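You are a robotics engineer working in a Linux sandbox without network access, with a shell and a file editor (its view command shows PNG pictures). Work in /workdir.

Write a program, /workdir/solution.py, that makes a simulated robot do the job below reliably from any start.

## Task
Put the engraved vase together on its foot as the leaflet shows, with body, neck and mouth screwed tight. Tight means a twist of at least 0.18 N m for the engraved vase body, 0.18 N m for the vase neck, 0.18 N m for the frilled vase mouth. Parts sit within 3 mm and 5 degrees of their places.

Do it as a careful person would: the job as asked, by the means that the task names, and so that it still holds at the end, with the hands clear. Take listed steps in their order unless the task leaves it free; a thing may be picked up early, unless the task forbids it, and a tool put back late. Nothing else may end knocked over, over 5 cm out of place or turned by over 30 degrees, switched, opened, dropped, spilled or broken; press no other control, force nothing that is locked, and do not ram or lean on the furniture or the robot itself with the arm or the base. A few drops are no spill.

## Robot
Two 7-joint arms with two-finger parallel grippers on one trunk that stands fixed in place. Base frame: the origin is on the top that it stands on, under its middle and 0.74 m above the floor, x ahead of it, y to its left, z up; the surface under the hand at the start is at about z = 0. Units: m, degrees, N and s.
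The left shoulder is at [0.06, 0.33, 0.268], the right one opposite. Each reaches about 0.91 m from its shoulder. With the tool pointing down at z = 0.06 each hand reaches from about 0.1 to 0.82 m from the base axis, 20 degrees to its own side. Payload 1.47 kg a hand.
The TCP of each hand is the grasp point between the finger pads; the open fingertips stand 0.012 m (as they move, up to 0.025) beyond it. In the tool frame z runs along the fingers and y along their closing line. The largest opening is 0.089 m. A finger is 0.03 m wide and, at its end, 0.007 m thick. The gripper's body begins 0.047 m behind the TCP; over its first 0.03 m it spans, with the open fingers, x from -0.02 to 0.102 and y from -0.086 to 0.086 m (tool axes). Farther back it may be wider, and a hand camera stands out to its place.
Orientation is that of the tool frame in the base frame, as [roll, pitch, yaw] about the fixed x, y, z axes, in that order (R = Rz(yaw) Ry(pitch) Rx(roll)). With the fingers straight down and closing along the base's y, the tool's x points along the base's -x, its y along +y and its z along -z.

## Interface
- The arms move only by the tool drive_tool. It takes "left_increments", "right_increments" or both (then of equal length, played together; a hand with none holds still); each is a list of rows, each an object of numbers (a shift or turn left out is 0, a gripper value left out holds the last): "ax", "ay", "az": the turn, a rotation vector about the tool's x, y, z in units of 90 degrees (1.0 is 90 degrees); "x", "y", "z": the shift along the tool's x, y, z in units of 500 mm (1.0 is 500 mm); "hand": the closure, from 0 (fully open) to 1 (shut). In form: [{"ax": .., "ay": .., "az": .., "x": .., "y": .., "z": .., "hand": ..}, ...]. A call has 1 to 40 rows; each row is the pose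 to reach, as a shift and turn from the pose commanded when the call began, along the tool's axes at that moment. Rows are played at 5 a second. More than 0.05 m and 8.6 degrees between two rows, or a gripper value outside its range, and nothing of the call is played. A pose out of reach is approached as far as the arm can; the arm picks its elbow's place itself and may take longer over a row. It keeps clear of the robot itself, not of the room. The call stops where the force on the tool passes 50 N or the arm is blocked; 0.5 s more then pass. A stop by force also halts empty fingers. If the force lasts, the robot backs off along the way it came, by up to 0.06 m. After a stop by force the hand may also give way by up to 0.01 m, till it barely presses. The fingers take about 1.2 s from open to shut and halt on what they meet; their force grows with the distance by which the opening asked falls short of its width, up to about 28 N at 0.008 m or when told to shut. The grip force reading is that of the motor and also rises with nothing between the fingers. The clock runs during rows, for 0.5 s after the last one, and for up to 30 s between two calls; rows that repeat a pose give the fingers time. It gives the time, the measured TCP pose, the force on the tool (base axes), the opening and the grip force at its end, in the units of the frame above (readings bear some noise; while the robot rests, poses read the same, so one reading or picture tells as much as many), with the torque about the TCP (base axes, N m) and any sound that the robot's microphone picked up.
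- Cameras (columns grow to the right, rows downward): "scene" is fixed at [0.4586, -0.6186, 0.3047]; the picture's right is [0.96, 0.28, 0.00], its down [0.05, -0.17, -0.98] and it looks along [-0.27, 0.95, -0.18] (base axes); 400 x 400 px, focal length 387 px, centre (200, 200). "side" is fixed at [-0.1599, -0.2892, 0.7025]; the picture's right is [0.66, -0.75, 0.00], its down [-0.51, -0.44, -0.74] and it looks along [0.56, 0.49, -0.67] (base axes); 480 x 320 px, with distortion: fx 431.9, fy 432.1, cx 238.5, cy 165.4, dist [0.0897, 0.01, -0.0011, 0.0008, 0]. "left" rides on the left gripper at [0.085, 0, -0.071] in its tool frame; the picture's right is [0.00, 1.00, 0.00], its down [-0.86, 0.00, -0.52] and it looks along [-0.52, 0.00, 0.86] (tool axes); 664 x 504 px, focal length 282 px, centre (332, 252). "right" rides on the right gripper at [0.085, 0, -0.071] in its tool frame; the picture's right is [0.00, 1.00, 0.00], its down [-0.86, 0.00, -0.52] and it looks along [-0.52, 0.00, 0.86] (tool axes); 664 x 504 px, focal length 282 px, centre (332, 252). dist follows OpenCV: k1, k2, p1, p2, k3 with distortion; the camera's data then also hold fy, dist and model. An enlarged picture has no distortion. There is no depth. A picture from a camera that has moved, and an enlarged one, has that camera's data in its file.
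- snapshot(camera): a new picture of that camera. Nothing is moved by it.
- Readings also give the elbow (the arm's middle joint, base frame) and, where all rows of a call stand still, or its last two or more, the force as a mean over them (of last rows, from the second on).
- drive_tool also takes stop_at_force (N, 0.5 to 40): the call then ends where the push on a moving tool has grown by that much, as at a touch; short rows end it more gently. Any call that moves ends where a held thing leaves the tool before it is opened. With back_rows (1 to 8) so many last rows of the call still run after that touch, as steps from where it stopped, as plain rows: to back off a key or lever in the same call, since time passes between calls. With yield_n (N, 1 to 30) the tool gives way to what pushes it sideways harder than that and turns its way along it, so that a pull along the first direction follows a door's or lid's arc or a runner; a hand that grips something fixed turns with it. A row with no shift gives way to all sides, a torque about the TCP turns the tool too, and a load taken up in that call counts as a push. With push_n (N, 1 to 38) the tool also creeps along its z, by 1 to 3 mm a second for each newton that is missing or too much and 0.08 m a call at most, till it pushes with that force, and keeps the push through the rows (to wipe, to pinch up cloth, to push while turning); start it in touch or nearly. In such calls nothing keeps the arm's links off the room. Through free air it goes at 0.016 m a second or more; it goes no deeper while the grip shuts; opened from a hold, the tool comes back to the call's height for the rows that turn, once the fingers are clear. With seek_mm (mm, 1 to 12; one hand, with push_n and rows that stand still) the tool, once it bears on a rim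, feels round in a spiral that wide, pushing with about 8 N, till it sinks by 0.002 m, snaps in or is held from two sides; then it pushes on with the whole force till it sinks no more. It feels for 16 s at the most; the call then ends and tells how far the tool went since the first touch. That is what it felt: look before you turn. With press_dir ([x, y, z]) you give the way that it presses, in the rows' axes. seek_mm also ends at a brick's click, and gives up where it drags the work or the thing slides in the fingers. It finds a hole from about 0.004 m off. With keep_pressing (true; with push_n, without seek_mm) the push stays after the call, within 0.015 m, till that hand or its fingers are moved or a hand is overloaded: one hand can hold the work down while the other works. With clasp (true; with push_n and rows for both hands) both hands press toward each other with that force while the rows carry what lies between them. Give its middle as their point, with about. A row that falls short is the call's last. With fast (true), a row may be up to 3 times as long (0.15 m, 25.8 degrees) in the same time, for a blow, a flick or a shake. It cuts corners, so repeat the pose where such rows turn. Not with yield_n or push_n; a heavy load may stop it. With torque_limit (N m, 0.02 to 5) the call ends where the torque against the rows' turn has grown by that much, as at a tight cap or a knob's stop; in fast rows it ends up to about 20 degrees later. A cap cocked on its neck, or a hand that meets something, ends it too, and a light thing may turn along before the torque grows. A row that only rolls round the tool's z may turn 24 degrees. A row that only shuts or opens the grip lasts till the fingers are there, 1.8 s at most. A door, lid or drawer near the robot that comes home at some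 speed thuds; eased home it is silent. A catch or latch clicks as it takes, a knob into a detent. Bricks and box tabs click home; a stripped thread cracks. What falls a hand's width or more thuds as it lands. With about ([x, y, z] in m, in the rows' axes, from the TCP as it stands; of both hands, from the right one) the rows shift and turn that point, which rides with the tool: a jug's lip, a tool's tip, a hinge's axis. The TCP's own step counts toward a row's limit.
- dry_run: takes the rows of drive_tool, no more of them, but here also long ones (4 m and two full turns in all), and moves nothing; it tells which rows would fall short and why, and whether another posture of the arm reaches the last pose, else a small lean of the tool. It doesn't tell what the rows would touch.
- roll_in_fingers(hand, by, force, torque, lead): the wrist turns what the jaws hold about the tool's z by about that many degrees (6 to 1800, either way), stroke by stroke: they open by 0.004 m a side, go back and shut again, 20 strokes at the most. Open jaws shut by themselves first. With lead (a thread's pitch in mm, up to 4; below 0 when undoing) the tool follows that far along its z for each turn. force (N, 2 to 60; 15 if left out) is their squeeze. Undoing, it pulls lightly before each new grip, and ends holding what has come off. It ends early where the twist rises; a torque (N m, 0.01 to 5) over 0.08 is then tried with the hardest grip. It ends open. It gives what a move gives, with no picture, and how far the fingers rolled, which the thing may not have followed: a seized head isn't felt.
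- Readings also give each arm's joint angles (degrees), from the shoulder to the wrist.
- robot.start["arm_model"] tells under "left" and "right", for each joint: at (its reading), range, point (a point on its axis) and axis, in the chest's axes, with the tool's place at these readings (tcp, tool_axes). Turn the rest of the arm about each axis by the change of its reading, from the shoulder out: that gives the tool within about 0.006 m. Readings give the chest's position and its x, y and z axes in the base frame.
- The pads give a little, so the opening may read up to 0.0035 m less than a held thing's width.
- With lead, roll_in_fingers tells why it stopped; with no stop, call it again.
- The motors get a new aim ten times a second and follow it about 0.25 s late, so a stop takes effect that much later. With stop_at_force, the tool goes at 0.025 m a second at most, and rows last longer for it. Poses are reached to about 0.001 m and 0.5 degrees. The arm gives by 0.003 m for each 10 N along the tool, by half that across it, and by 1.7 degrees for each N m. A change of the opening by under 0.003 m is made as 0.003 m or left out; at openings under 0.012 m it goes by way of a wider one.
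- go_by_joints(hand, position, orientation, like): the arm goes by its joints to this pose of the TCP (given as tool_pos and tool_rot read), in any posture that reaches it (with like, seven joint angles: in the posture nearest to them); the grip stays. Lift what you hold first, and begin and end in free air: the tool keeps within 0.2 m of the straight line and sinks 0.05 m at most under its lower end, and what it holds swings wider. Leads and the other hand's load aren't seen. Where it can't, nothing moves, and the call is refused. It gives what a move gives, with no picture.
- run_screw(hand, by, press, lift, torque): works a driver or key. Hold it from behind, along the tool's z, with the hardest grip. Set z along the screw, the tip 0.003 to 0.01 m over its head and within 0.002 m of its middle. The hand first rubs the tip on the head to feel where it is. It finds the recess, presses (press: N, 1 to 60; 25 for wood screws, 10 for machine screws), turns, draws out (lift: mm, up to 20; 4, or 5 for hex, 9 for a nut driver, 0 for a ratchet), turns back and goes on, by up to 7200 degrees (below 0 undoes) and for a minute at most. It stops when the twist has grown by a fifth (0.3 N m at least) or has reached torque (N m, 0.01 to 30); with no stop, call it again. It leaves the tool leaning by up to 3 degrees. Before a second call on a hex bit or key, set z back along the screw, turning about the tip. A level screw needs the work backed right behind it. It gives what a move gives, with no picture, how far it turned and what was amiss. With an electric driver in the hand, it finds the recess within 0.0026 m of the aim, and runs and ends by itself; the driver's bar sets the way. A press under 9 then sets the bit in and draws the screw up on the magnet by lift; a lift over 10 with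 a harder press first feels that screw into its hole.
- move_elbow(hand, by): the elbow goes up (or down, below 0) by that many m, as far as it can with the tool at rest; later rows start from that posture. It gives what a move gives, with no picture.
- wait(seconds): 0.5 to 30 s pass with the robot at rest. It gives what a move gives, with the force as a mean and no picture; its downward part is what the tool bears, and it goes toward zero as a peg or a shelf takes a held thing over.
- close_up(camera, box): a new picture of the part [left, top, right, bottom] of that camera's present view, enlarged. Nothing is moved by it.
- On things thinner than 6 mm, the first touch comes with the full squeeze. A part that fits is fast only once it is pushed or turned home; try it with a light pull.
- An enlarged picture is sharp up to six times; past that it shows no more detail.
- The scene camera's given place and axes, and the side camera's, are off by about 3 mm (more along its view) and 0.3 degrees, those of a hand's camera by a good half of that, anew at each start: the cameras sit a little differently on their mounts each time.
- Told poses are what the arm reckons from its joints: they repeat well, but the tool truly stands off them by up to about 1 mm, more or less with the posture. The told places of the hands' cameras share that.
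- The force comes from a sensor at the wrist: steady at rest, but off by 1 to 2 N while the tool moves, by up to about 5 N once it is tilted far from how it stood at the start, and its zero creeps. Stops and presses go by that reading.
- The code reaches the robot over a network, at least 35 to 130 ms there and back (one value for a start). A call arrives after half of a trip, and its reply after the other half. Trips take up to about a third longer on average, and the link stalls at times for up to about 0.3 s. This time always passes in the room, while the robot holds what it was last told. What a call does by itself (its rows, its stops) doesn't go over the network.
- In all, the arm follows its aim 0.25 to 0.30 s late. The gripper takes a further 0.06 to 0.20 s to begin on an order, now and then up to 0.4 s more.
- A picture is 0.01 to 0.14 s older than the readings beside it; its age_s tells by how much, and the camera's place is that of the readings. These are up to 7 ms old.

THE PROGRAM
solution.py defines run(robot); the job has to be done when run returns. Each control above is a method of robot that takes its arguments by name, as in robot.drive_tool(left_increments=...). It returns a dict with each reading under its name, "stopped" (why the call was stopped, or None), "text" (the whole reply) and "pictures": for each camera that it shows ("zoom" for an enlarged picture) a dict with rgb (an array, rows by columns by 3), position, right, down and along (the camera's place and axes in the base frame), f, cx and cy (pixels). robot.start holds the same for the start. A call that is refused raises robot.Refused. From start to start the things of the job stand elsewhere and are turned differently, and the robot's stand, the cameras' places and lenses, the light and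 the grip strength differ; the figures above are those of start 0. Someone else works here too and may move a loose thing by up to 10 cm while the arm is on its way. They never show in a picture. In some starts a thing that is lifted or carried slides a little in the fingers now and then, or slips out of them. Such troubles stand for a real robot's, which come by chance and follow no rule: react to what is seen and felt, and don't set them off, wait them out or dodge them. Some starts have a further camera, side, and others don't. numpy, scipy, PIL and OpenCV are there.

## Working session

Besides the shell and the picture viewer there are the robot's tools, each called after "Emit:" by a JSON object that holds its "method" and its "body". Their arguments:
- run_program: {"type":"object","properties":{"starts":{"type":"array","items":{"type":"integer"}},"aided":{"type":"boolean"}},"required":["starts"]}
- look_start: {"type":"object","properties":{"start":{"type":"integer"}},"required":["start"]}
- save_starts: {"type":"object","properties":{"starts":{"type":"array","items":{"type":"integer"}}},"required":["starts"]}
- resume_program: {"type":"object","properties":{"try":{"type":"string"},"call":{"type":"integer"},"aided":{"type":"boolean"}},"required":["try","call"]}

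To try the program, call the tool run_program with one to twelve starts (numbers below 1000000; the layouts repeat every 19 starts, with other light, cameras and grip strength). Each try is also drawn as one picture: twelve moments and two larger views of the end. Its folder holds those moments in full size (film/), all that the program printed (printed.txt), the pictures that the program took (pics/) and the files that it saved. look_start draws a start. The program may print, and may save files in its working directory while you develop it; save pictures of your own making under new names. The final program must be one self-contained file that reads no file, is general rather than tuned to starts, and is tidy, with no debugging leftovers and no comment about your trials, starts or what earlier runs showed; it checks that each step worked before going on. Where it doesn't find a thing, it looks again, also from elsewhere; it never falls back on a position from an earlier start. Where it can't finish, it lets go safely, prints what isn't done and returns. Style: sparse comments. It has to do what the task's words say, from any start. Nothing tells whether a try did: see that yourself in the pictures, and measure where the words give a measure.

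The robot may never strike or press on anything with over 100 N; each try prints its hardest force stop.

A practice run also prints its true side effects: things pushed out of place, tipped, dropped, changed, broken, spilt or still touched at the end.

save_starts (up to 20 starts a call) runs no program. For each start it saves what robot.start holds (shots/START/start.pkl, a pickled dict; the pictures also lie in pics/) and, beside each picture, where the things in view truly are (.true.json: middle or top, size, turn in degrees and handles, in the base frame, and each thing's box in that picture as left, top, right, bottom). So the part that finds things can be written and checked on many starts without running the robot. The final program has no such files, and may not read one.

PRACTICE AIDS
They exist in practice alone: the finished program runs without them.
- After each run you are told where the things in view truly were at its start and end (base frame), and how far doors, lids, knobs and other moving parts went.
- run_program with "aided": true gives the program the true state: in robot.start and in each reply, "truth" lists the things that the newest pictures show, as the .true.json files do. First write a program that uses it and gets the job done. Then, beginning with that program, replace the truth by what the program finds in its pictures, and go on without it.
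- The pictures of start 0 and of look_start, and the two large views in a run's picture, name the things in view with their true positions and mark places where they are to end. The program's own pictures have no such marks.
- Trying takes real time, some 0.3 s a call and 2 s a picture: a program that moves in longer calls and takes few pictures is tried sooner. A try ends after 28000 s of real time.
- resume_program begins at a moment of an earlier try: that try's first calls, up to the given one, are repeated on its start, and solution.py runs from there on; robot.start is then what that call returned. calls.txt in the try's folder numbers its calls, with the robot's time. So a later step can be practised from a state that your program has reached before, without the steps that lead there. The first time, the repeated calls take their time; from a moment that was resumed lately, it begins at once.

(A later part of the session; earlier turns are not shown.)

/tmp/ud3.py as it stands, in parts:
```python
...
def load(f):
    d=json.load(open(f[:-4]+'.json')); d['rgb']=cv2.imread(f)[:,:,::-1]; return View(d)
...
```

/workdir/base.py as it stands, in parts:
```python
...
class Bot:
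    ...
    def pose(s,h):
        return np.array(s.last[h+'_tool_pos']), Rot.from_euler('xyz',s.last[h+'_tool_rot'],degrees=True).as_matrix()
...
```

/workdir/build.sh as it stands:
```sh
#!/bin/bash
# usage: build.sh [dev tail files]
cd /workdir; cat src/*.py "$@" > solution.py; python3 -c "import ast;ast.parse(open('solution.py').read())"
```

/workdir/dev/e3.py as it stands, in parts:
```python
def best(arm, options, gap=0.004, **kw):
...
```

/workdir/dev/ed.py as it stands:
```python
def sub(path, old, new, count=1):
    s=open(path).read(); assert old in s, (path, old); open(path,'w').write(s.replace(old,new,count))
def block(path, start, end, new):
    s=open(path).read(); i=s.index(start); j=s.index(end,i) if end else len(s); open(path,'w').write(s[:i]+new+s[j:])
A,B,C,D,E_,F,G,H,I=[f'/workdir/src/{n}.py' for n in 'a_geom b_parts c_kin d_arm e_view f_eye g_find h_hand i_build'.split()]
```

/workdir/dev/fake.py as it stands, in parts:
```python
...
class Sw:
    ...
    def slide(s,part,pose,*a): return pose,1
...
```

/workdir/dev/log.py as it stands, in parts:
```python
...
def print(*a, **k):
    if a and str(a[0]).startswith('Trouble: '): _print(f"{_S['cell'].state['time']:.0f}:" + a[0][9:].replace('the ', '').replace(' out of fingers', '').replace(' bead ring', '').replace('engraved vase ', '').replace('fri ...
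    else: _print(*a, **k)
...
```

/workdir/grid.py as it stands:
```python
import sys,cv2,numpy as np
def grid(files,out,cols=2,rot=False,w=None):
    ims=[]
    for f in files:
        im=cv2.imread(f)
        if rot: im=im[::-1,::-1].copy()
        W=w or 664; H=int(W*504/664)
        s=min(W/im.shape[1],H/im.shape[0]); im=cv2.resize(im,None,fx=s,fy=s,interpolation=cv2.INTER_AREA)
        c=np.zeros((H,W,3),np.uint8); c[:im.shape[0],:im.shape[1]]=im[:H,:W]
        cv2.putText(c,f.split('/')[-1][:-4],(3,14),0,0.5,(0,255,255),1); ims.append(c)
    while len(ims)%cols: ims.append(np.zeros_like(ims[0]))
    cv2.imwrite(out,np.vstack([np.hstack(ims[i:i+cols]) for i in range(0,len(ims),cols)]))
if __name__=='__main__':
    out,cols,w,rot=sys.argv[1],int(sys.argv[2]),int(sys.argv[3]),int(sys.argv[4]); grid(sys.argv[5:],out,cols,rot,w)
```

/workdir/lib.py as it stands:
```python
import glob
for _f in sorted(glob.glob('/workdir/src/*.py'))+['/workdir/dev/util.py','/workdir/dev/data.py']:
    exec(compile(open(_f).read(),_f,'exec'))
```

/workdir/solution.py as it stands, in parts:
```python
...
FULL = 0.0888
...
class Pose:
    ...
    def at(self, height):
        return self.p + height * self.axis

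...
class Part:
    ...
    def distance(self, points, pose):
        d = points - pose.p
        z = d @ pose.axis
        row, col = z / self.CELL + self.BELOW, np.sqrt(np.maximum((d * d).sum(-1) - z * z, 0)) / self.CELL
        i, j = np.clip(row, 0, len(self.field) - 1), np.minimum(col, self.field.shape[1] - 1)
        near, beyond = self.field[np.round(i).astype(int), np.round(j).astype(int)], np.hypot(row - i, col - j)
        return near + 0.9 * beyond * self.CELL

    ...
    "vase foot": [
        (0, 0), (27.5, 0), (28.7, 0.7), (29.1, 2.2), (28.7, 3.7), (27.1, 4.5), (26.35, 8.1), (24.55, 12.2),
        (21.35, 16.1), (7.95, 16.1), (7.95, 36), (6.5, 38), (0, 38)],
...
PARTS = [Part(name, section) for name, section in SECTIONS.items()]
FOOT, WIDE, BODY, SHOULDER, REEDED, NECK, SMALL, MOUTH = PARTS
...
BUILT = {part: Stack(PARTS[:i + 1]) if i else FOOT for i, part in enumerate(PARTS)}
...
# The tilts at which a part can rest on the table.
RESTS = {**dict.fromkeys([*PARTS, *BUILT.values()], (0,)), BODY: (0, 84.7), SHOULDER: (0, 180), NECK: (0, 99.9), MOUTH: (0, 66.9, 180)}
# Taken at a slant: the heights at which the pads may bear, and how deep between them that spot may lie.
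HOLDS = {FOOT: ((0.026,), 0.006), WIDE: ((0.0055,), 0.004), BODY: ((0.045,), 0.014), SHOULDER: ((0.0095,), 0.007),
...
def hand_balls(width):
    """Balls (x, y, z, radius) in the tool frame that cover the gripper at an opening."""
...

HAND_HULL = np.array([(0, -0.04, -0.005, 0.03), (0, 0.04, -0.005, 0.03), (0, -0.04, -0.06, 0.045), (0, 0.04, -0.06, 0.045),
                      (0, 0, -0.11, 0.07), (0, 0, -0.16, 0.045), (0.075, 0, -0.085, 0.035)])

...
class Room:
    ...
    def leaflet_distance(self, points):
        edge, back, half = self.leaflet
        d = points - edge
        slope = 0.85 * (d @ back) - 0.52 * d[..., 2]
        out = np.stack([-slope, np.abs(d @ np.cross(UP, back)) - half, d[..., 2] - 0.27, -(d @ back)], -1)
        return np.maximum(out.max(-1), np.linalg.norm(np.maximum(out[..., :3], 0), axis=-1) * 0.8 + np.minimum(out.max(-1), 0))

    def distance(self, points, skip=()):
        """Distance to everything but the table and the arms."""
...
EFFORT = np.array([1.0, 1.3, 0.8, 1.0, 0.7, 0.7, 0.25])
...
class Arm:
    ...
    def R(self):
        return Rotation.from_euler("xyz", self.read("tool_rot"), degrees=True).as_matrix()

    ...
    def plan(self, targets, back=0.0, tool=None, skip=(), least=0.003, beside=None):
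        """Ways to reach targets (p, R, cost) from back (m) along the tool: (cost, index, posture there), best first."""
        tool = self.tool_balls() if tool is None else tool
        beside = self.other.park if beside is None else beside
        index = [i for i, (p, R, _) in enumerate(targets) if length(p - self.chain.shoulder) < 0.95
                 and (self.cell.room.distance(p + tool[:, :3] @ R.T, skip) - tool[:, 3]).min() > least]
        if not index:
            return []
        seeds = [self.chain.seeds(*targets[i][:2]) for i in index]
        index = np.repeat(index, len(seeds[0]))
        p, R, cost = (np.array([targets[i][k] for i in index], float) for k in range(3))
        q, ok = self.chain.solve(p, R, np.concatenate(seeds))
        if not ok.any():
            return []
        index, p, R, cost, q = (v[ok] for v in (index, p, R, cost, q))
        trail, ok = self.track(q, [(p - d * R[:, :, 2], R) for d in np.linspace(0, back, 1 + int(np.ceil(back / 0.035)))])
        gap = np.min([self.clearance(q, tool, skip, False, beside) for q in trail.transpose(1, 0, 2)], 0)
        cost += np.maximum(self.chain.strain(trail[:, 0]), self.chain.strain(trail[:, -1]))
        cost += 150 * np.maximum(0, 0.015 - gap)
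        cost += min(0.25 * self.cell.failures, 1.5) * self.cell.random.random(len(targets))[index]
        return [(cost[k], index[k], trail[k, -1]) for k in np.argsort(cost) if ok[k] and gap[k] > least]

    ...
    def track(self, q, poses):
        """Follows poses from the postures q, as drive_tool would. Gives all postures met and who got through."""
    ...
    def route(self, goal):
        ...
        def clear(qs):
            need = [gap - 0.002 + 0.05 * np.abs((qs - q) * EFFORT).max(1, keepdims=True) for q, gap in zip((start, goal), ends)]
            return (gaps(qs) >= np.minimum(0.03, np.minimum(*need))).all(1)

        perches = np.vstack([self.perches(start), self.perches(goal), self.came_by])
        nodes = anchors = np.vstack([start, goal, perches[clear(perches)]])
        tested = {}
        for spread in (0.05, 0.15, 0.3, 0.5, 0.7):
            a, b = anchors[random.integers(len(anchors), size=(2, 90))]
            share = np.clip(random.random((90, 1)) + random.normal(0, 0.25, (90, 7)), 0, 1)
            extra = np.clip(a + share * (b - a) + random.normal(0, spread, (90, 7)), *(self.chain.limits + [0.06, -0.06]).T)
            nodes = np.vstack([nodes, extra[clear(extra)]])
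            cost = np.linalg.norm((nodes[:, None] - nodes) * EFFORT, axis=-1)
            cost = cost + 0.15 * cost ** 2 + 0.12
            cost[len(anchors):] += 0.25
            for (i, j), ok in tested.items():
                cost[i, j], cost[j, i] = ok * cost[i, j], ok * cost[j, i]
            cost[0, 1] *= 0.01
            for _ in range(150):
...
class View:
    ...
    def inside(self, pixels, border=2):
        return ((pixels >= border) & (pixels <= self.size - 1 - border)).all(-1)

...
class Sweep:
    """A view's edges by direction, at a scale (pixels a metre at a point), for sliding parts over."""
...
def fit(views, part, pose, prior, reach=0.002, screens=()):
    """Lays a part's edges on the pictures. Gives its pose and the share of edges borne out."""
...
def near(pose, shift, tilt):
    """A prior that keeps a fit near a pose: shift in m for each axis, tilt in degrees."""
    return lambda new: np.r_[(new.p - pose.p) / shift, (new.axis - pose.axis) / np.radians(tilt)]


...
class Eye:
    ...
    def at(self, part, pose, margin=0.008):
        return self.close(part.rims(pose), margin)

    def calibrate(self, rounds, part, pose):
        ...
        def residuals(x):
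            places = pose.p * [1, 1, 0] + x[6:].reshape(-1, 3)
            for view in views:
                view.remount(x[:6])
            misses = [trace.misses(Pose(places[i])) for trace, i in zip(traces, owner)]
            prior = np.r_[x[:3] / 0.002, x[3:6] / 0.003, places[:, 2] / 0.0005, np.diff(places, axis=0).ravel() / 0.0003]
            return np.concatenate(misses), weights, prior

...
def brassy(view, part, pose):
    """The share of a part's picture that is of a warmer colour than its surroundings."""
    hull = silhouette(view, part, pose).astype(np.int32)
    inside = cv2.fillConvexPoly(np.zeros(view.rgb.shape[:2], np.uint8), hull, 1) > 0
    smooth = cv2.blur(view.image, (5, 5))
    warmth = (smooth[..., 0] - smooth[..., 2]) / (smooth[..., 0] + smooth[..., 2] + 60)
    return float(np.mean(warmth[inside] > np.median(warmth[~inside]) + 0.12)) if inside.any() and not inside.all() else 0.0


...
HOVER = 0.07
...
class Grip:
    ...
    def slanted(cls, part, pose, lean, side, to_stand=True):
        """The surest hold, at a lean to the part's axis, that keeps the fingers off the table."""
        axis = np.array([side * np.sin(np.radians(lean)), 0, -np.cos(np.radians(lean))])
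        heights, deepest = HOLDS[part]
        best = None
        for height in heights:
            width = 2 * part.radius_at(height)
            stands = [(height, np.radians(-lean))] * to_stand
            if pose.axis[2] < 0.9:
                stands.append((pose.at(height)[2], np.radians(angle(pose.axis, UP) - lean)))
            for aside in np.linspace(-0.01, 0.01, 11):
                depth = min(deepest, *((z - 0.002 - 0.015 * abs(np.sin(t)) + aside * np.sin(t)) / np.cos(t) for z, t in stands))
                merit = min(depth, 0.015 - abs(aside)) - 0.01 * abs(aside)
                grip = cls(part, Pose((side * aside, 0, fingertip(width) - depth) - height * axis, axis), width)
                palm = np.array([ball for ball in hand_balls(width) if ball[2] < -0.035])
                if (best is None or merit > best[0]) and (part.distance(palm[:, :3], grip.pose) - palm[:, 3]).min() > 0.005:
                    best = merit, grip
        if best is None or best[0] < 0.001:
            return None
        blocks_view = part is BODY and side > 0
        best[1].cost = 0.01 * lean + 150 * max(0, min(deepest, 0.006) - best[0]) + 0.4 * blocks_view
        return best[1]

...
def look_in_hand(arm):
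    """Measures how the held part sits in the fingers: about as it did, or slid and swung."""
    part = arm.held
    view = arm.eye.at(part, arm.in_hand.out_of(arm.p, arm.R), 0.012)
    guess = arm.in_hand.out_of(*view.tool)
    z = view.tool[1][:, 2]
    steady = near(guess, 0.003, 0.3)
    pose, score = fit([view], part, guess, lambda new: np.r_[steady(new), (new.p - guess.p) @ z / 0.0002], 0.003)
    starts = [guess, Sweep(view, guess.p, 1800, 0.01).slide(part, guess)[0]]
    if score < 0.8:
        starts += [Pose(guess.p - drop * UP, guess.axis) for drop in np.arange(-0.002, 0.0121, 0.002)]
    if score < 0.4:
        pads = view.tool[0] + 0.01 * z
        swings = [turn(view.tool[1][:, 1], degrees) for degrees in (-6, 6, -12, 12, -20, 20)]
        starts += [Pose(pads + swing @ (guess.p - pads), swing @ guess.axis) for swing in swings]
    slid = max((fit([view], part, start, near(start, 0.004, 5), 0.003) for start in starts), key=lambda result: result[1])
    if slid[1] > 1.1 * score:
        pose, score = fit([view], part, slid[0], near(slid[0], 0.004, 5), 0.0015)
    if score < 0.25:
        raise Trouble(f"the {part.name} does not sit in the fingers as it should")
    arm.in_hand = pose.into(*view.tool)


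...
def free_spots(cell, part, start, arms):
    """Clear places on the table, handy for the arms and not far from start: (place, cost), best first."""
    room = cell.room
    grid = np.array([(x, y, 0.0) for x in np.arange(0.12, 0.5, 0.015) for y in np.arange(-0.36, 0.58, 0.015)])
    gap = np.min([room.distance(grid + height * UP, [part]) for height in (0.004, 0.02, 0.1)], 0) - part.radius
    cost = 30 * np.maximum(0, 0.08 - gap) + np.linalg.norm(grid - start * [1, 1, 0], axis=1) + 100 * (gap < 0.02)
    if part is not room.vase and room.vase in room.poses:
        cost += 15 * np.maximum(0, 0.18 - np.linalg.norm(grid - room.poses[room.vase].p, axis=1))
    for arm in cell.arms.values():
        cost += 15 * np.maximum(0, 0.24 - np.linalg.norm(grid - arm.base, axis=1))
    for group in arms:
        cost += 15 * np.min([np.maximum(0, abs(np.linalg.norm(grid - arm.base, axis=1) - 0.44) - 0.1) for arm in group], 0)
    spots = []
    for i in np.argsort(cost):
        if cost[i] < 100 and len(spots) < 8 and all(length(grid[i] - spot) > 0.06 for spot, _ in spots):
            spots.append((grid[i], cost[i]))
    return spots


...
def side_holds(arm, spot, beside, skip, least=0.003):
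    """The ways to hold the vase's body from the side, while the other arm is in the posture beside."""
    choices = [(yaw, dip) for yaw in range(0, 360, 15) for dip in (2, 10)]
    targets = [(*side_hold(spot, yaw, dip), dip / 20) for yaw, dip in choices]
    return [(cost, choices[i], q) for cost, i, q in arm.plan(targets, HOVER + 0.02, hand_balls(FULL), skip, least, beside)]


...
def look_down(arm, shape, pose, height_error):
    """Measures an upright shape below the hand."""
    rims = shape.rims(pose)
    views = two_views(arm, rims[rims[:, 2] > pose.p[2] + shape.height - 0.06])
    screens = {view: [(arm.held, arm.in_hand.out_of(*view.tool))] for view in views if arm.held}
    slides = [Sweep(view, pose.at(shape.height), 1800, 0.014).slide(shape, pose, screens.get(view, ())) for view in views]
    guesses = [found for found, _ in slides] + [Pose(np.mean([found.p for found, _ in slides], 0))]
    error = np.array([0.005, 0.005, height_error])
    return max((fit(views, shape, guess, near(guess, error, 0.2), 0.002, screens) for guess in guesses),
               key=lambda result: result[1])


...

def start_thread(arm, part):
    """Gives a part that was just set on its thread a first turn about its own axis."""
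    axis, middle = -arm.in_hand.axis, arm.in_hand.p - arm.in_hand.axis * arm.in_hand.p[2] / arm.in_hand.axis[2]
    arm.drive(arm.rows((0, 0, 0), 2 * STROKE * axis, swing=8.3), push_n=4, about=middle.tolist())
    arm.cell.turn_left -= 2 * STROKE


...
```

```bash
cd /workdir && python3 - <<'E'
import sys; sys.path.insert(0,'dev')
from ed import *
sub(I,"def start_thread(arm, part):","def start_thread(arm):")
sub(I,"        start_thread(arm, part)","        start_thread(arm)")
sub(B,"(0, 0), (27.5","(0, 0), (27.5")
sub(B,"RESTS = {**dict.fromkeys([*PARTS, *BUILT.values()], (0,)), BODY: (0, 84.7), SHOULDER: (0, 180), NECK: (0, 99.9), MOUTH: (0, 66.9, 180)}",
      "RESTS = {**dict.fromkeys([*PARTS, *BUILT.values()], (0,)),\n         BODY: (0, 84.7), SHOULDER: (0, 180), NECK: (0, 99.9), MOUTH: (0, 66.9, 180)}")
sub(C,"HAND_HULL = np.array([(0, -0.04, -0.005, 0.03), (0, 0.04, -0.005, 0.03), (0, -0.04, -0.06, 0.045), (0, 0.04, -0.06, 0.045),\n                      (0, 0, -0.11, 0.07), (0, 0, -0.16, 0.045), (0.075, 0, -0.085, 0.035)])",
      "HAND_HULL = np.array([(0, -0.04, -0.005, 0.03), (0, 0.04, -0.005, 0.03), (0, -0.04, -0.06, 0.045),\n                      (0, 0.04, -0.06, 0.045), (0, 0, -0.11, 0.07), (0, 0, -0.16, 0.045), (0.075, 0, -0.085, 0.035)])")
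sub(D,"        return np.maximum(out.max(-1), np.linalg.norm(np.maximum(out[..., :3], 0), axis=-1) * 0.8 + np.minimum(out.max(-1), 0))",
      "        face, corner = out.max(-1), np.linalg.norm(np.maximum(out[..., :3], 0), axis=-1)\n        return np.maximum(face, 0.8 * corner + np.minimum(face, 0))")
sub(D,"        trail, ok = self.track(q, [(p - d * R[:, :, 2], R) for d in np.linspace(0, back, 1 + int(np.ceil(back / 0.035)))])",
      "        stages = np.linspace(0, back, 1 + int(np.ceil(back / 0.035)))\n        trail, ok = self.track(q, [(p - d * R[:, :, 2], R) for d in stages])")
sub(D,"            need = [gap - 0.002 + 0.05 * np.abs((qs - q) * EFFORT).max(1, keepdims=True) for q, gap in zip((start, goal), ends)]",
      "            need = [gap - 0.002 + 0.05 * np.abs((qs - q) * EFFORT).max(1, keepdims=True)\n                    for q, gap in zip((start, goal), ends)]")
sub(D,"            extra = np.clip(a + share * (b - a) + random.normal(0, spread, (90, 7)), *(self.chain.limits + [0.06, -0.06]).T)",
      "            extra = a + share * (b - a) + random.normal(0, spread, (90, 7))\n            extra = np.clip(extra, *(self.chain.limits + [0.06, -0.06]).T)")
sub(F,"            prior = np.r_[x[:3] / 0.002, x[3:6] / 0.003, places[:, 2] / 0.0005, np.diff(places, axis=0).ravel() / 0.0003]",
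      "            drift = np.diff(places, axis=0).ravel()\n            prior = np.r_[x[:3] / 0.002, x[3:6] / 0.003, places[:, 2] / 0.0005, drift / 0.0003]")
sub(G,"    return float(np.mean(warmth[inside] > np.median(warmth[~inside]) + 0.12)) if inside.any() and not inside.all() else 0.0",
      "    if inside.all() or not inside.any():\n        return 0.0\n    return float(np.mean(warmth[inside] > np.median(warmth[~inside]) + 0.12))")
sub(H,"                depth = min(deepest, *((z - 0.002 - 0.015 * abs(np.sin(t)) + aside * np.sin(t)) / np.cos(t) for z, t in stands))",
      "                depth = min(deepest, *((z - 0.002 - 0.015 * abs(np.sin(t)) + aside * np.sin(t)) / np.cos(t)\n                                       for z, t in stands))")
sub(H,"                if (best is None or merit > best[0]) and (part.distance(palm[:, :3], grip.pose) - palm[:, 3]).min() > 0.005:",
      "                palm_gap = (part.distance(palm[:, :3], grip.pose) - palm[:, 3]).min()\n                if palm_gap > 0.005 and (best is None or merit > best[0]):")
sub(H,"    slid = max((fit([view], part, start, near(start, 0.004, 5), 0.003) for start in starts), key=lambda result: result[1])",
      "    slid = max((fit([view], part, start, near(start, 0.004, 5), 0.003) for start in starts),\n               key=lambda result: result[1])")
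sub(H,"        cost += 15 * np.min([np.maximum(0, abs(np.linalg.norm(grid - arm.base, axis=1) - 0.44) - 0.1) for arm in group], 0)",
      "        reaches = np.array([np.linalg.norm(grid - arm.base, axis=1) for arm in group])\n        cost += 15 * np.maximum(0, abs(reaches - 0.44) - 0.1).min(0)")
sub(I,"    return [(cost, choices[i], q) for cost, i, q in arm.plan(targets, HOVER + 0.02, hand_balls(FULL), skip, least, beside)]",
      "    ways = arm.plan(targets, HOVER + 0.02, hand_balls(FULL), skip, least, beside)\n    return [(cost, choices[i], q) for cost, i, q in ways]")
sub(I,"    slides = [Sweep(view, pose.at(shape.height), 1800, 0.014).slide(shape, pose, screens.get(view, ())) for view in views]",
      "    top = pose.at(shape.height)\n    slides = [Sweep(view, top, 1800, 0.014).slide(shape, pose, screens.get(view, ())) for view in views]")
E
./build.sh && awk 'length>120' solution.py | wc -l && OMP_NUM_THREADS=1 python3 dev/fake.py n 7 8 | cut -c1-200 && rm -rf src_040 && cp -r src src_040 && md5sum solution.py && tail -5 solution.py
```

```text
1
7 0 37s moves 84 88 ['foot', 'body', 'neck'] OK 1 
867bde81407656d6a0328c241aa14e14  solution.py
        for arm in cell.arms.values():
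            arm.retire()
    except SETBACKS as error:
        print(f"Trouble: {error}")
    print("Not done: " + "; ".join(text for _, _, text in steps) if steps else "The vase is together and tight.")
```

Emit:
{"method": "run_program", "body": {"starts": [305,306,307,308,309,310,311,312,313,314,317,320], "aided": false}}

```text
start 305: the program ran to its end; ended at 920 s after 622 calls; force stops 0; side effects: none; picture: runs/040_start305/film.png
truly, at the start (base frame, m): vase foot middle [0.387, 0.121, 0.019], turned 14.0 degrees; wide bead ring middle [0.37, -0.066, 0.006], turned -151.0 degrees; vase shoulder middle [0.478, -0.108, 0.013], turned -35.0 degrees; reeded bead ring middle [0.378, 0.272, 0.005], turned -56.0 degrees; small bead ring middle [0.346, -0.16, 0.006], turned 25.0 degrees; engraved vase body middle [0.233, 0.097, 0.025], turned 89.0 degrees; vase neck middle [0.201, -0.187, 0.013], turned 106.0 degrees; frilled vase mouth middle [0.475, 0.205, 0.02], turned -3.0 degrees; leaflet middle [0.668, 0.04, 0.133], turned -94.0 degrees
truly, at the end (base frame, m): vase foot middle [0.39, 0.119, 0.019], turned -48.0 degrees; wide bead ring middle [0.39, 0.12, 0.022], turned -53.0 degrees; vase shoulder middle [0.39, 0.119, 0.149], turned 129.0 degrees; reeded bead ring middle [0.39, 0.12, 0.166], turned 36.0 degrees; small bead ring middle [0.389, 0.119, 0.203], turned -144.0 degrees; engraved vase body middle [0.39, 0.119, 0.105], turned 38.0 degrees; vase neck middle [0.39, 0.119, 0.195], turned -124.0 degrees; frilled vase mouth middle [0.39, 0.119, 0.229], turned 49.0 degrees; polished show vase middle [0.705, 0.61, 0.201], turned -90.0 degrees
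The vase is together and tight.

start 306: the program ran to its end; ended at 920 s after 630 calls; force stops 0; side effects: none; picture: runs/040_start306/film.png
truly, at the start (base frame, m): vase foot middle [0.248, -0.04, 0.019], turned 177.0 degrees; wide bead ring middle [0.451, 0.203, 0.006], turned -161.0 degrees; vase shoulder middle [0.462, 0.041, 0.013], turned -66.0 degrees; reeded bead ring middle [0.219, 0.099, 0.005], turned 10.0 degrees; small bead ring middle [0.121, -0.072, 0.006], turned 22.0 degrees; engraved vase body middle [0.341, 0.142, 0.025], turned -58.0 degrees; vase neck middle [0.454, -0.12, 0.013], turned -88.0 degrees; frilled vase mouth middle [0.391, 0.305, 0.02], turned 85.0 degrees; leaflet middle [0.637, 0.104, 0.133], turned -89.0 degrees; rouge can middle [0.695, -0.4, 0.021], turned -110.0 degrees
truly, at the end (base frame, m): vase foot middle [0.244, -0.037, 0.019], turned 105.0 degrees; wide bead ring middle [0.244, -0.037, 0.022], turned -145.0 degrees; vase shoulder middle [0.244, -0.037, 0.149], turned 7.0 degrees; reeded bead ring middle [0.245, -0.037, 0.166], turned 84.0 degrees; small bead ring middle [0.244, -0.037, 0.203], turned 148.0 degrees; engraved vase body middle [0.244, -0.037, 0.105], turned 54.0 degrees; vase neck middle [0.244, -0.037, 0.195], turned -72.0 degrees; frilled vase mouth middle [0.244, -0.037, 0.229], turned 86.0 degrees; polished show vase middle [0.705, 0.71, 0.201], turned -90.0 degrees
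The vase is together and tight.

start 307: the program ran to its end; ended at 1051 s after 685 calls; force stops 0; side effects: none; picture: runs/040_start307/film.png
truly, at the start (base frame, m): vase foot middle [0.409, 0.109, 0.019], turned -137.0 degrees; wide bead ring middle [0.315, 0.236, 0.006], turned -95.0 degrees; vase shoulder middle [0.248, 0.319, 0.013], turned -127.0 degrees; reeded bead ring middle [0.404, 0.279, 0.005], turned -127.0 degrees; small bead ring middle [0.232, 0.111, 0.006], turned 19.0 degrees; engraved vase body middle [0.219, 0.461, 0.025], turned 51.0 degrees; vase neck middle [0.36, -0.015, 0.013], turned -9.0 degrees; frilled vase mouth middle [0.403, 0.423, 0.02], turned -175.0 degrees; leaflet middle [0.604, 0.274, 0.133], turned -88.0 degrees; polished show vase middle [0.655, 0.76, 0.201], turned -90.0 degrees
truly, at the end (base frame, m): vase foot middle [0.412, 0.108, 0.019], turned -171.0 degrees; wide bead ring middle [0.411, 0.108, 0.022], turned -72.0 degrees; vase shoulder middle [0.412, 0.108, 0.149], turned -51.0 degrees; reeded bead ring middle [0.412, 0.108, 0.166], turned -34.0 degrees; small bead ring middle [0.411, 0.108, 0.203], turned 66.0 degrees; engraved vase body middle [0.412, 0.108, 0.105], turned 77.0 degrees; vase neck middle [0.412, 0.108, 0.195], turned -112.0 degrees; frilled vase mouth middle [0.412, 0.108, 0.229], turned -121.0 degrees; polished show vase middle [0.655, 0.76, 0.201], turned -90.0 degrees; dented tin middle [0.275, -1.05, 0.024], turned -90.0 degrees
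The vase is together and tight.

start 308: the program ran to its end; ended at 919 s after 622 calls; force stops 0; side effects: none; picture: runs/040_start308/film.png
truly, at the start (base frame, m): vase foot middle [0.406, 0.162, 0.019], turned 0.0 degrees; wide bead ring middle [0.322, 0.101, 0.006], turned 58.0 degrees; vase shoulder middle [0.461, -0.074, 0.013], turned -170.0 degrees; reeded bead ring middle [0.293, -0.063, 0.005], turned -68.0 degrees; small bead ring middle [0.257, -0.2, 0.006], turned -127.0 degrees; engraved vase body middle [0.342, 0.312, 0.025], turned 151.0 degrees; vase neck middle [0.139, 0.057, 0.013], turned -154.0 degrees; frilled vase mouth middle [0.291, 0.458, 0.02], turned -44.0 degrees; leaflet middle [0.667, 0.237, 0.133], turned -94.0 degrees
truly, at the end (base frame, m): vase foot middle [0.417, 0.162, 0.019], turned -53.0 degrees; wide bead ring middle [0.418, 0.161, 0.022], turned 62.0 degrees; vase shoulder middle [0.417, 0.162, 0.149], turned -84.0 degrees; reeded bead ring middle [0.418, 0.162, 0.166], turned -7.0 degrees; small bead ring middle [0.418, 0.162, 0.203], turned -29.0 degrees; engraved vase body middle [0.417, 0.162, 0.105], turned -3.0 degrees; vase neck middle [0.417, 0.162, 0.195], turned 17.0 degrees; frilled vase mouth middle [0.417, 0.162, 0.229], turned -83.0 degrees; polished show vase middle [0.705, 0.71, 0.201], turned -90.0 degrees
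Trouble: the reeded bead ring is not where it was
The vase is together and tight.

start 309: the program ran to its end; ended at 1738 s after 1421 calls; force stops 0; side effects: none; picture: runs/040_start309/film.png
truly, at the start (base frame, m): vase foot middle [0.225, 0.126, 0.019], turned 45.0 degrees; wide bead ring middle [0.312, -0.007, 0.006], turned -159.0 degrees; vase shoulder middle [0.466, -0.069, 0.013], turned 63.0 degrees; reeded bead ring middle [0.339, 0.15, 0.005], turned -29.0 degrees; small bead ring middle [0.389, 0.224, 0.006], turned 73.0 degrees; engraved vase body middle [0.308, 0.31, 0.025], turned -173.0 degrees; vase neck middle [0.308, -0.167, 0.013], turned -33.0 degrees; frilled vase mouth middle [0.44, 0.439, 0.02], turned 149.0 degrees; leaflet middle [0.64, 0.053, 0.133], turned -90.0 degrees; polished show vase middle [0.705, 0.71, 0.201], turned -90.0 degrees
truly, at the end (base frame, m): vase foot middle [0.233, 0.153, 0.019], turned -105.0 degrees; wide bead ring middle [0.233, 0.152, 0.022], turned 149.0 degrees; vase shoulder middle [0.233, 0.153, 0.149], turned 170.0 degrees; reeded bead ring middle [0.233, 0.153, 0.166], turned 87.0 degrees; small bead ring middle [0.233, 0.152, 0.203], turned 92.0 degrees; engraved vase body middle [0.233, 0.153, 0.105], turned 48.0 degrees; vase neck middle [0.233, 0.153, 0.195], turned -138.0 degrees; frilled vase mouth middle [0.233, 0.153, 0.229], turned 134.0 degrees; polished show vase middle [0.705, 0.71, 0.201], turned -90.0 degrees
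Trouble: the engraved vase body took a twist of only 0.21 N m
Trouble: the engraved vase body took a twist of only 0.20 N m
Trouble: the reeded bead ring does not go onto the stud
Trouble: the fingers missed the frilled vase mouth
The vase is together and tight.

start 310: the program ran to its end; ended at 973 s after 638 calls; force stops 0; side effects: none; picture: runs/040_start310/film.png
truly, at the start (base frame, m): vase foot middle [0.338, 0.171, 0.019], turned -10.0 degrees; wide bead ring middle [0.325, -0.079, 0.006], turned -51.0 degrees; vase shoulder middle [0.217, 0.047, 0.013], turned 103.0 degrees; reeded bead ring middle [0.395, 0.03, 0.005], turned 69.0 degrees; small bead ring middle [0.212, -0.164, 0.006], turned -45.0 degrees; engraved vase body middle [0.136, 0.15, 0.025], turned 110.0 degrees; vase neck middle [0.509, 0.152, 0.013], turned -4.0 degrees; frilled vase mouth middle [0.18, 0.261, 0.02], turned 118.0 degrees; leaflet middle [0.656, 0.065, 0.133], turned -92.0 degrees
truly, at the end (base frame, m): vase foot middle [0.338, 0.171, 0.019], turned -47.0 degrees; wide bead ring middle [0.338, 0.171, 0.022], turned 79.0 degrees; vase shoulder middle [0.338, 0.171, 0.149], turned 165.0 degrees; reeded bead ring middle [0.339, 0.171, 0.166], turned 166.0 degrees; small bead ring middle [0.339, 0.171, 0.203], turned 176.0 degrees; engraved vase body middle [0.338, 0.171, 0.105], turned 153.0 degrees; vase neck middle [0.338, 0.171, 0.195], turned -25.0 degrees; frilled vase mouth middle [0.338, 0.171, 0.229], turned -36.0 degrees; polished show vase middle [0.705, 0.61, 0.201], turned -90.0 degrees
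Trouble: the vase neck slipped out of the fingers
The vase is together and tight.

start 311: the program ran to its end; ended at 1029 s after 679 calls; force stops 0; side effects: none; picture: runs/040_start311/film.png
truly, at the start (base frame, m): vase foot middle [0.302, 0.338, 0.019], turned 20.0 degrees; wide bead ring middle [0.212, 0.031, 0.006], turned -175.0 degrees; vase shoulder middle [0.373, 0.013, 0.013], turned -116.0 degrees; reeded bead ring middle [0.424, 0.413, 0.005], turned -61.0 degrees; small bead ring middle [0.367, 0.181, 0.006], turned -104.0 degrees; engraved vase body middle [0.13, 0.478, 0.025], turned -29.0 degrees; vase neck middle [0.26, -0.054, 0.013], turned 47.0 degrees; frilled vase mouth middle [0.443, 0.322, 0.02], turned -104.0 degrees; leaflet middle [0.632, 0.257, 0.133], turned -88.0 degrees; polished show vase middle [0.705, 0.76, 0.201], turned -90.0 degrees
truly, at the end (base frame, m): vase foot middle [0.365, -0.133, 0.019], turned -20.0 degrees; wide bead ring middle [0.365, -0.133, 0.022], turned -99.0 degrees; vase shoulder middle [0.365, -0.133, 0.149], turned -10.0 degrees; reeded bead ring middle [0.365, -0.133, 0.166], turned -53.0 degrees; small bead ring middle [0.365, -0.133, 0.203], turned -115.0 degrees; engraved vase body middle [0.365, -0.133, 0.105], turned 6.0 degrees; vase neck middle [0.365, -0.133, 0.195], turned 144.0 degrees; frilled vase mouth middle [0.365, -0.133, 0.229], turned -51.0 degrees; dented tin middle [0.325, -1.05, 0.024], turned -90.0 degrees; polished show vase middle [0.705, 0.76, 0.201], turned -90.0 degrees
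Trouble: the wide bead ring is not where it was
The vase is together and tight.

start 312: the program ran to its end; ended at 1092 s after 688 calls; force stops 0; side effects: none; picture: runs/040_start312/film.png
truly, at the start (base frame, m): vase foot middle [0.441, -0.083, 0.019], turned -173.0 degrees; wide bead ring middle [0.361, -0.06, 0.006], turned -84.0 degrees; vase shoulder middle [0.408, -0.192, 0.013], turned 45.0 degrees; reeded bead ring middle [0.253, 0.086, 0.005], turned -127.0 degrees; small bead ring middle [0.354, 0.054, 0.006], turned 86.0 degrees; engraved vase body middle [0.271, 0.404, 0.025], turned -157.0 degrees; vase neck middle [0.248, -0.086, 0.013], turned -92.0 degrees; frilled vase mouth middle [0.287, 0.191, 0.02], turned 46.0 degrees; leaflet middle [0.608, 0.092, 0.133], turned -95.0 degrees; rouge can middle [0.645, -0.45, 0.021], turned -110.0 degrees
truly, at the end (base frame, m): vase foot middle [0.436, -0.085, 0.019], turned 123.0 degrees; wide bead ring middle [0.436, -0.086, 0.022], turned 2.0 degrees; vase shoulder middle [0.436, -0.085, 0.149], turned 167.0 degrees; reeded bead ring middle [0.436, -0.085, 0.166], turned -43.0 degrees; small bead ring middle [0.437, -0.085, 0.203], turned 139.0 degrees; engraved vase body middle [0.436, -0.085, 0.105], turned 7.0 degrees; vase neck middle [0.436, -0.085, 0.195], turned 86.0 degrees; frilled vase mouth middle [0.436, -0.085, 0.229], turned 91.0 degrees; polished show vase middle [0.655, 0.66, 0.201], turned -90.0 degrees
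Trouble: the fingers missed the frilled vase mouth
The vase is together and tight.

start 313: the program ran to its end; ended at 829 s after 561 calls; force stops 0; side effects: none; picture: runs/040_start313/film.png
truly, at the start (base frame, m): vase foot middle [0.408, 0.265, 0.019], turned -104.0 degrees; wide bead ring middle [0.321, 0.243, 0.006], turned -149.0 degrees; vase shoulder middle [0.403, -0.003, 0.013], turned 123.0 degrees; reeded bead ring middle [0.351, 0.346, 0.005], turned 49.0 degrees; small bead ring middle [0.238, 0.002, 0.006], turned -8.0 degrees; engraved vase body middle [0.347, 0.165, 0.025], turned -158.0 degrees; vase neck middle [0.431, 0.059, 0.013], turned -100.0 degrees; frilled vase mouth middle [0.213, 0.153, 0.02], turned -7.0 degrees; leaflet middle [0.649, 0.27, 0.133], turned -96.0 degrees
truly, at the end (base frame, m): vase foot middle [0.412, 0.268, 0.019], turned -140.0 degrees; wide bead ring middle [0.412, 0.268, 0.022], turned -140.0 degrees; vase shoulder middle [0.412, 0.268, 0.149], turned -168.0 degrees; reeded bead ring middle [0.412, 0.268, 0.166], turned 79.0 degrees; small bead ring middle [0.413, 0.268, 0.203], turned 116.0 degrees; engraved vase body middle [0.412, 0.268, 0.105], turned 48.0 degrees; vase neck middle [0.412, 0.268, 0.195], turned -48.0 degrees; frilled vase mouth middle [0.412, 0.268, 0.229], turned 67.0 degrees; dented tin middle [0.325, -1.05, 0.024], turned -90.0 degrees; polished show vase middle [0.705, 0.76, 0.201], turned -90.0 degrees
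The vase is together and tight.

start 314: the program ran to its end; ended at 951 s after 627 calls; force stops 0; side effects: none; picture: runs/040_start314/film.png
truly, at the start (base frame, m): vase foot middle [0.168, 0.235, 0.019], turned -56.0 degrees; wide bead ring middle [0.442, 0.175, 0.006], turned 15.0 degrees; vase shoulder middle [0.389, 0.089, 0.013], turned -92.0 degrees; reeded bead ring middle [0.297, 0.27, 0.005], turned 64.0 degrees; small bead ring middle [0.249, 0.189, 0.006], turned -104.0 degrees; engraved vase body middle [0.456, 0.513, 0.025], turned -158.0 degrees; vase neck middle [0.339, 0.19, 0.013], turned -19.0 degrees; frilled vase mouth middle [0.264, 0.365, 0.02], turned -62.0 degrees; leaflet middle [0.614, 0.164, 0.133], turned -92.0 degrees; polished show vase middle [0.655, 0.76, 0.201], turned -90.0 degrees
truly, at the end (base frame, m): vase foot middle [0.258, 0.041, 0.019], turned -71.0 degrees; wide bead ring middle [0.258, 0.041, 0.022], turned 102.0 degrees; vase shoulder middle [0.258, 0.04, 0.149], turned 26.0 degrees; reeded bead ring middle [0.258, 0.04, 0.166], turned 119.0 degrees; small bead ring middle [0.259, 0.04, 0.203], turned 17.0 degrees; engraved vase body middle [0.258, 0.041, 0.105], turned 119.0 degrees; vase neck middle [0.258, 0.041, 0.195], turned 128.0 degrees; frilled vase mouth middle [0.258, 0.041, 0.229], turned 111.0 degrees; polished show vase middle [0.655, 0.76, 0.201], turned -90.0 degrees
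Trouble: the vase neck slipped out of the fingers
The vase is together and tight.

start 317: the program ran to its end; ended at 748 s after 521 calls; force stops 0; side effects: sv reeded on the floor; picture: runs/040_start317/film.png
truly, at the start (base frame, m): vase foot middle [0.138, -0.119, 0.019], turned -26.0 degrees; wide bead ring middle [0.42, -0.036, 0.006], turned -123.0 degrees; vase shoulder middle [0.432, 0.169, 0.013], turned -15.0 degrees; reeded bead ring middle [0.207, 0.101, 0.005], turned -81.0 degrees; small bead ring middle [0.335, -0.091, 0.006], turned -66.0 degrees; engraved vase body middle [0.287, 0.244, 0.025], turned 165.0 degrees; vase neck middle [0.305, -0.024, 0.013], turned -124.0 degrees; frilled vase mouth middle [0.364, 0.405, 0.02], turned 87.0 degrees; leaflet middle [0.614, 0.231, 0.133], turned -93.0 degrees; rouge can middle [0.645, -0.4, 0.021], turned -110.0 degrees
truly, at the end (base frame, m): vase foot middle [0.184, -0.079, 0.019], turned -45.0 degrees; wide bead ring middle [0.184, -0.079, 0.022], turned -65.0 degrees; vase shoulder middle [0.184, -0.079, 0.149], turned 3.0 degrees; reeded bead ring middle [-2.301, -0.044, -0.735], turned 174.0 degrees; small bead ring middle [0.335, -0.091, 0.006], turned -66.0 degrees; engraved vase body middle [0.184, -0.079, 0.105], turned 8.0 degrees; vase neck middle [0.305, -0.024, 0.013], turned -124.0 degrees; frilled vase mouth middle [0.364, 0.405, 0.02], turned 87.0 degrees; polished show vase middle [0.655, 0.71, 0.201], turned -90.0 degrees
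Trouble: the reeded bead ring slipped out of the fingers
Trouble: the reeded bead ring is not on its seat
Trouble: the reeded bead ring is not on its seat
Trouble: the reeded bead ring is not on its seat
Trouble: the reeded bead ring is not on its seat
Trouble: the reeded bead ring is not on its seat
Not done: put on the reeded bead ring; put on the vase neck; screw the vase neck tight; put on the small bead ring; put on the frilled vase mouth; screw the frilled vase mouth tight

start 320: the program ran to its end; ended at 999 s after 675 calls; force stops 0; side effects: none; picture: runs/040_start320/film.png
truly, at the start (base frame, m): vase foot middle [0.337, 0.336, 0.019], turned 121.0 degrees; wide bead ring middle [0.505, 0.296, 0.006], turned -146.0 degrees; vase shoulder middle [0.495, 0.088, 0.013], turned -178.0 degrees; reeded bead ring middle [0.482, 0.461, 0.005], turned 137.0 degrees; small bead ring middle [0.203, 0.136, 0.006], turned -94.0 degrees; engraved vase body middle [0.395, 0.158, 0.025], turned -88.0 degrees; vase neck middle [0.272, 0.227, 0.013], turned -65.0 degrees; frilled vase mouth middle [0.169, 0.264, 0.02], turned 142.0 degrees; leaflet middle [0.661, 0.314, 0.133], turned -91.0 degrees; polished show vase middle [0.705, 0.76, 0.201], turned -90.0 degrees
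truly, at the end (base frame, m): vase foot middle [0.287, 0.03, 0.019], turned 31.0 degrees; wide bead ring middle [0.287, 0.03, 0.022], turned -58.0 degrees; vase shoulder middle [0.287, 0.03, 0.149], turned -31.0 degrees; reeded bead ring middle [0.287, 0.03, 0.166], turned -171.0 degrees; small bead ring middle [0.287, 0.03, 0.203], turned -38.0 degrees; engraved vase body middle [0.287, 0.03, 0.105], turned 65.0 degrees; vase neck middle [0.287, 0.03, 0.195], turned -165.0 degrees; frilled vase mouth middle [0.287, 0.03, 0.229], turned 176.0 degrees; dented tin middle [0.325, -1.05, 0.024], turned -90.0 degrees; polished show vase middle [0.705, 0.76, 0.201], turned -90.0 degrees
The vase is together and tight.
```

View /workdir/runs/040_start317/film.png

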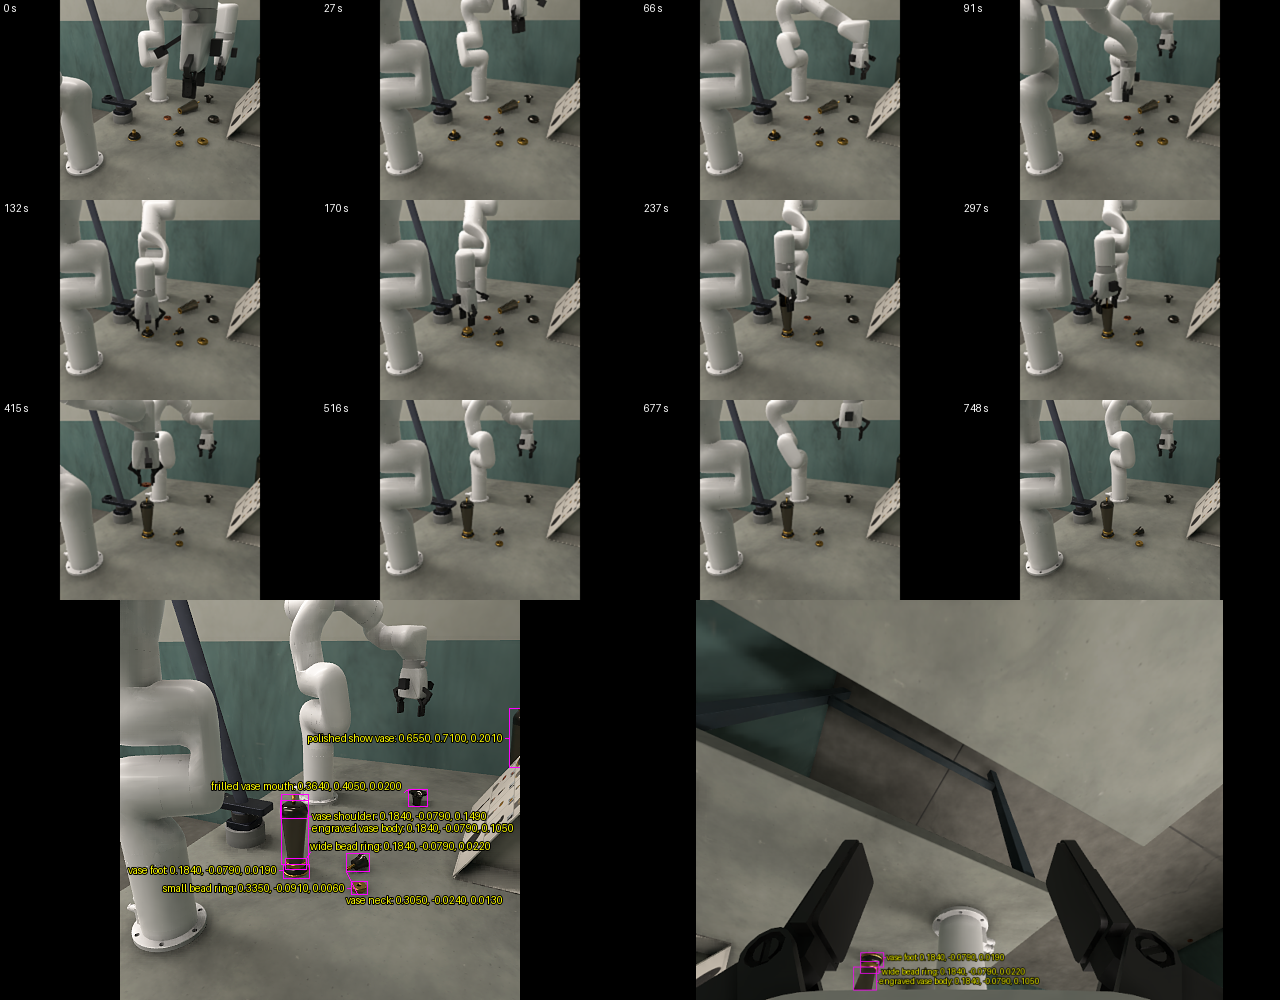

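```bash
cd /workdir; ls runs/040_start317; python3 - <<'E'
import json,glob
run='040_start317'
calls=[l.strip() for l in open(f'/workdir/runs/{run}/calls.txt')]
fs=sorted(glob.glob(f'/workdir/runs/{run}/pics/*.json'),key=lambda f:int(f.split('/')[-1].split('_')[0]))
whole=[f for f in fs if 'zoom' not in f and int(f.split('/')[-1].split('_')[0])>100]
n0=int(whole[0].split('/')[-1].split('_')[0])
for f in fs:
    n=int(f.split('/')[-1].split('_')[0])
    if n0-40<n<=n0: d=json.load(open(f)); print(f.split('/')[-1],d.get('position'),d.get('along'))
print('\n'.join(c for c in calls if c[0].isdigit() and n0-45<int(c.split()[0])<=n0 )[-900:])
E
```

```text
calls.txt
film
film.png
pics
printed.txt
solution.py
280_zoom.json [0.2359, -0.1451, 0.3308] [-0.3148, 0.4104, -0.8558]
282_zoom.json [0.2301, -0.0071, 0.332] [-0.2841, -0.4329, -0.8556]
283_zoom.json [0.2302, -0.0071, 0.3319] [-0.2842, -0.4327, -0.8556]
293_zoom.json [0.2365, -0.146, 0.2985] [-0.3286, 0.406, -0.8528]
295_zoom.json [0.2289, -0.0061, 0.298] [-0.2784, -0.4404, -0.8535]
303_zoom.json [0.2507, 0.1744, 0.1673] [-0.2549, -0.446, -0.8579]
309_zoom.json [0.2513, 0.1767, 0.1566] [-0.2587, -0.4485, -0.8555]
317_left.json [0.4146, 0.1009, 0.5214] [-0.3941, 0.0019, -0.9191]
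ot
278 428.0 s close_up
279 428.4 s close_up
280 428.8 s close_up
281 429.1 s close_up
282 430.5 s drive_tool
283 432.9 s go_by_joints
284 434.4 s drive_tool
285 434.5 s close_up
286 436.5 s drive_tool
287 436.5 s close_up
288 438.8 s drive_tool
289 438.9 s close_up
290 440.7 s drive_tool
291 440.8 s close_up
292 445.6 s go_by_joints
293 447.7 s go_by_joints
294 447.8 s snapshot
295 449.2 s close_up
296 449.6 s close_up
297 449.9 s close_up
298 452.8 s go_by_joints
299 455.3 s go_by_joints
300 457.9 s go_by_joints
301 457.9 s snapshot
302 458.1 s close_up
303 458.3 s close_up
304 461.1 s go_by_joints
305 463.6 s go_by_joints
306 465.2 s go_by_joints
307 467.7 s go_by_joints
308 467.7 s snapshot
309 467.9 s close_up
310 470.5 s go_by_joints
311 470.5 s snapshot
312 470.7 s close_up
313 470.9 s close_up
314 471.2 s close_up
315 473.7 s go_by_joints
316 473.8 s snapshot
317 474.0 s close_up
```

```bash
cd /workdir && python3 - <<'E'
import json,glob
run='040_start309'
fs=sorted(glob.glob(f'/workdir/runs/{run}/pics/*.json'),key=lambda f:int(f.split('/')[-1].split('_')[0]))
N=lambda f:int(f.split('/')[-1].split('_')[0])
whole=[N(f) for f in fs if 'zoom' not in f and N(f)>100]; print(whole)
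for a,b in zip(whole,whole[1:]+[9999]):
    z=[(N(f),round(json.load(open(f))['position'][2],2)) for f in fs if a<N(f)<b and json.load(open(f))['position'][2]<0.45]
    print(a,z[:40] if len(z)<45 else len(z))
E
```

```text
[447, 732, 1099, 1369]
447 [(462, 0.28), (464, 0.28)]
732 [(742, 0.28), (744, 0.28), (970, 0.3), (972, 0.3), (981, 0.17), (987, 0.16), (990, 0.33), (992, 0.33), (993, 0.33), (1003, 0.3), (1005, 0.3), (1012, 0.17), (1015, 0.17), (1021, 0.16), (1025, 0.33), (1027, 0.33), (1028, 0.33), (1035, 0.33), (1039, 0.33), (1041, 0.33), (1042, 0.33), (1049, 0.33), (1053, 0.33), (1055, 0.33), (1056, 0.33), (1063, 0.33), (1070, 0.33), (1072, 0.33), (1073, 0.33), (1080, 0.33), (1087, 0.17)]
1099 [(1103, 0.17), (1109, 0.16), (1112, 0.33), (1114, 0.33), (1115, 0.33), (1124, 0.3), (1126, 0.3), (1132, 0.08), (1138, 0.08), (1141, 0.18), (1156, 0.18), (1162, 0.17), (1166, 0.34), (1168, 0.34), (1169, 0.34), (1175, 0.29), (1179, 0.34), (1181, 0.34), (1182, 0.34), (1194, 0.33), (1196, 0.33), (1200, 0.34), (1202, 0.34), (1208, 0.19), (1213, 0.34), (1215, 0.34), (1319, 0.34), (1321, 0.34), (1330, 0.17), (1336, 0.16), (1340, 0.37), (1342, 0.37), (1343, 0.37), (1352, 0.34), (1354, 0.34), (1358, 0.19), (1360, 0.19)]
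1369 [(1376, 0.19), (1378, 0.19), (1384, 0.18), (1387, 0.39), (1389, 0.39), (1390, 0.39), (1400, 0.36), (1402, 0.36), (1410, 0.39), (1412, 0.39), (1416, 0.19), (1422, 0.39), (1424, 0.39), (1480, 0.37), (1482, 0.37)]
```

```bash
cd /workdir && P=runs/040_start309/pics; python3 grid.py v/s309.png 4 330 1 $(for n in 1021 1025 1028 1035 1049 1063 1080 1115; do ls $P/*${n}_zoom.png | head -1; done)
```

```text
(no output)
```

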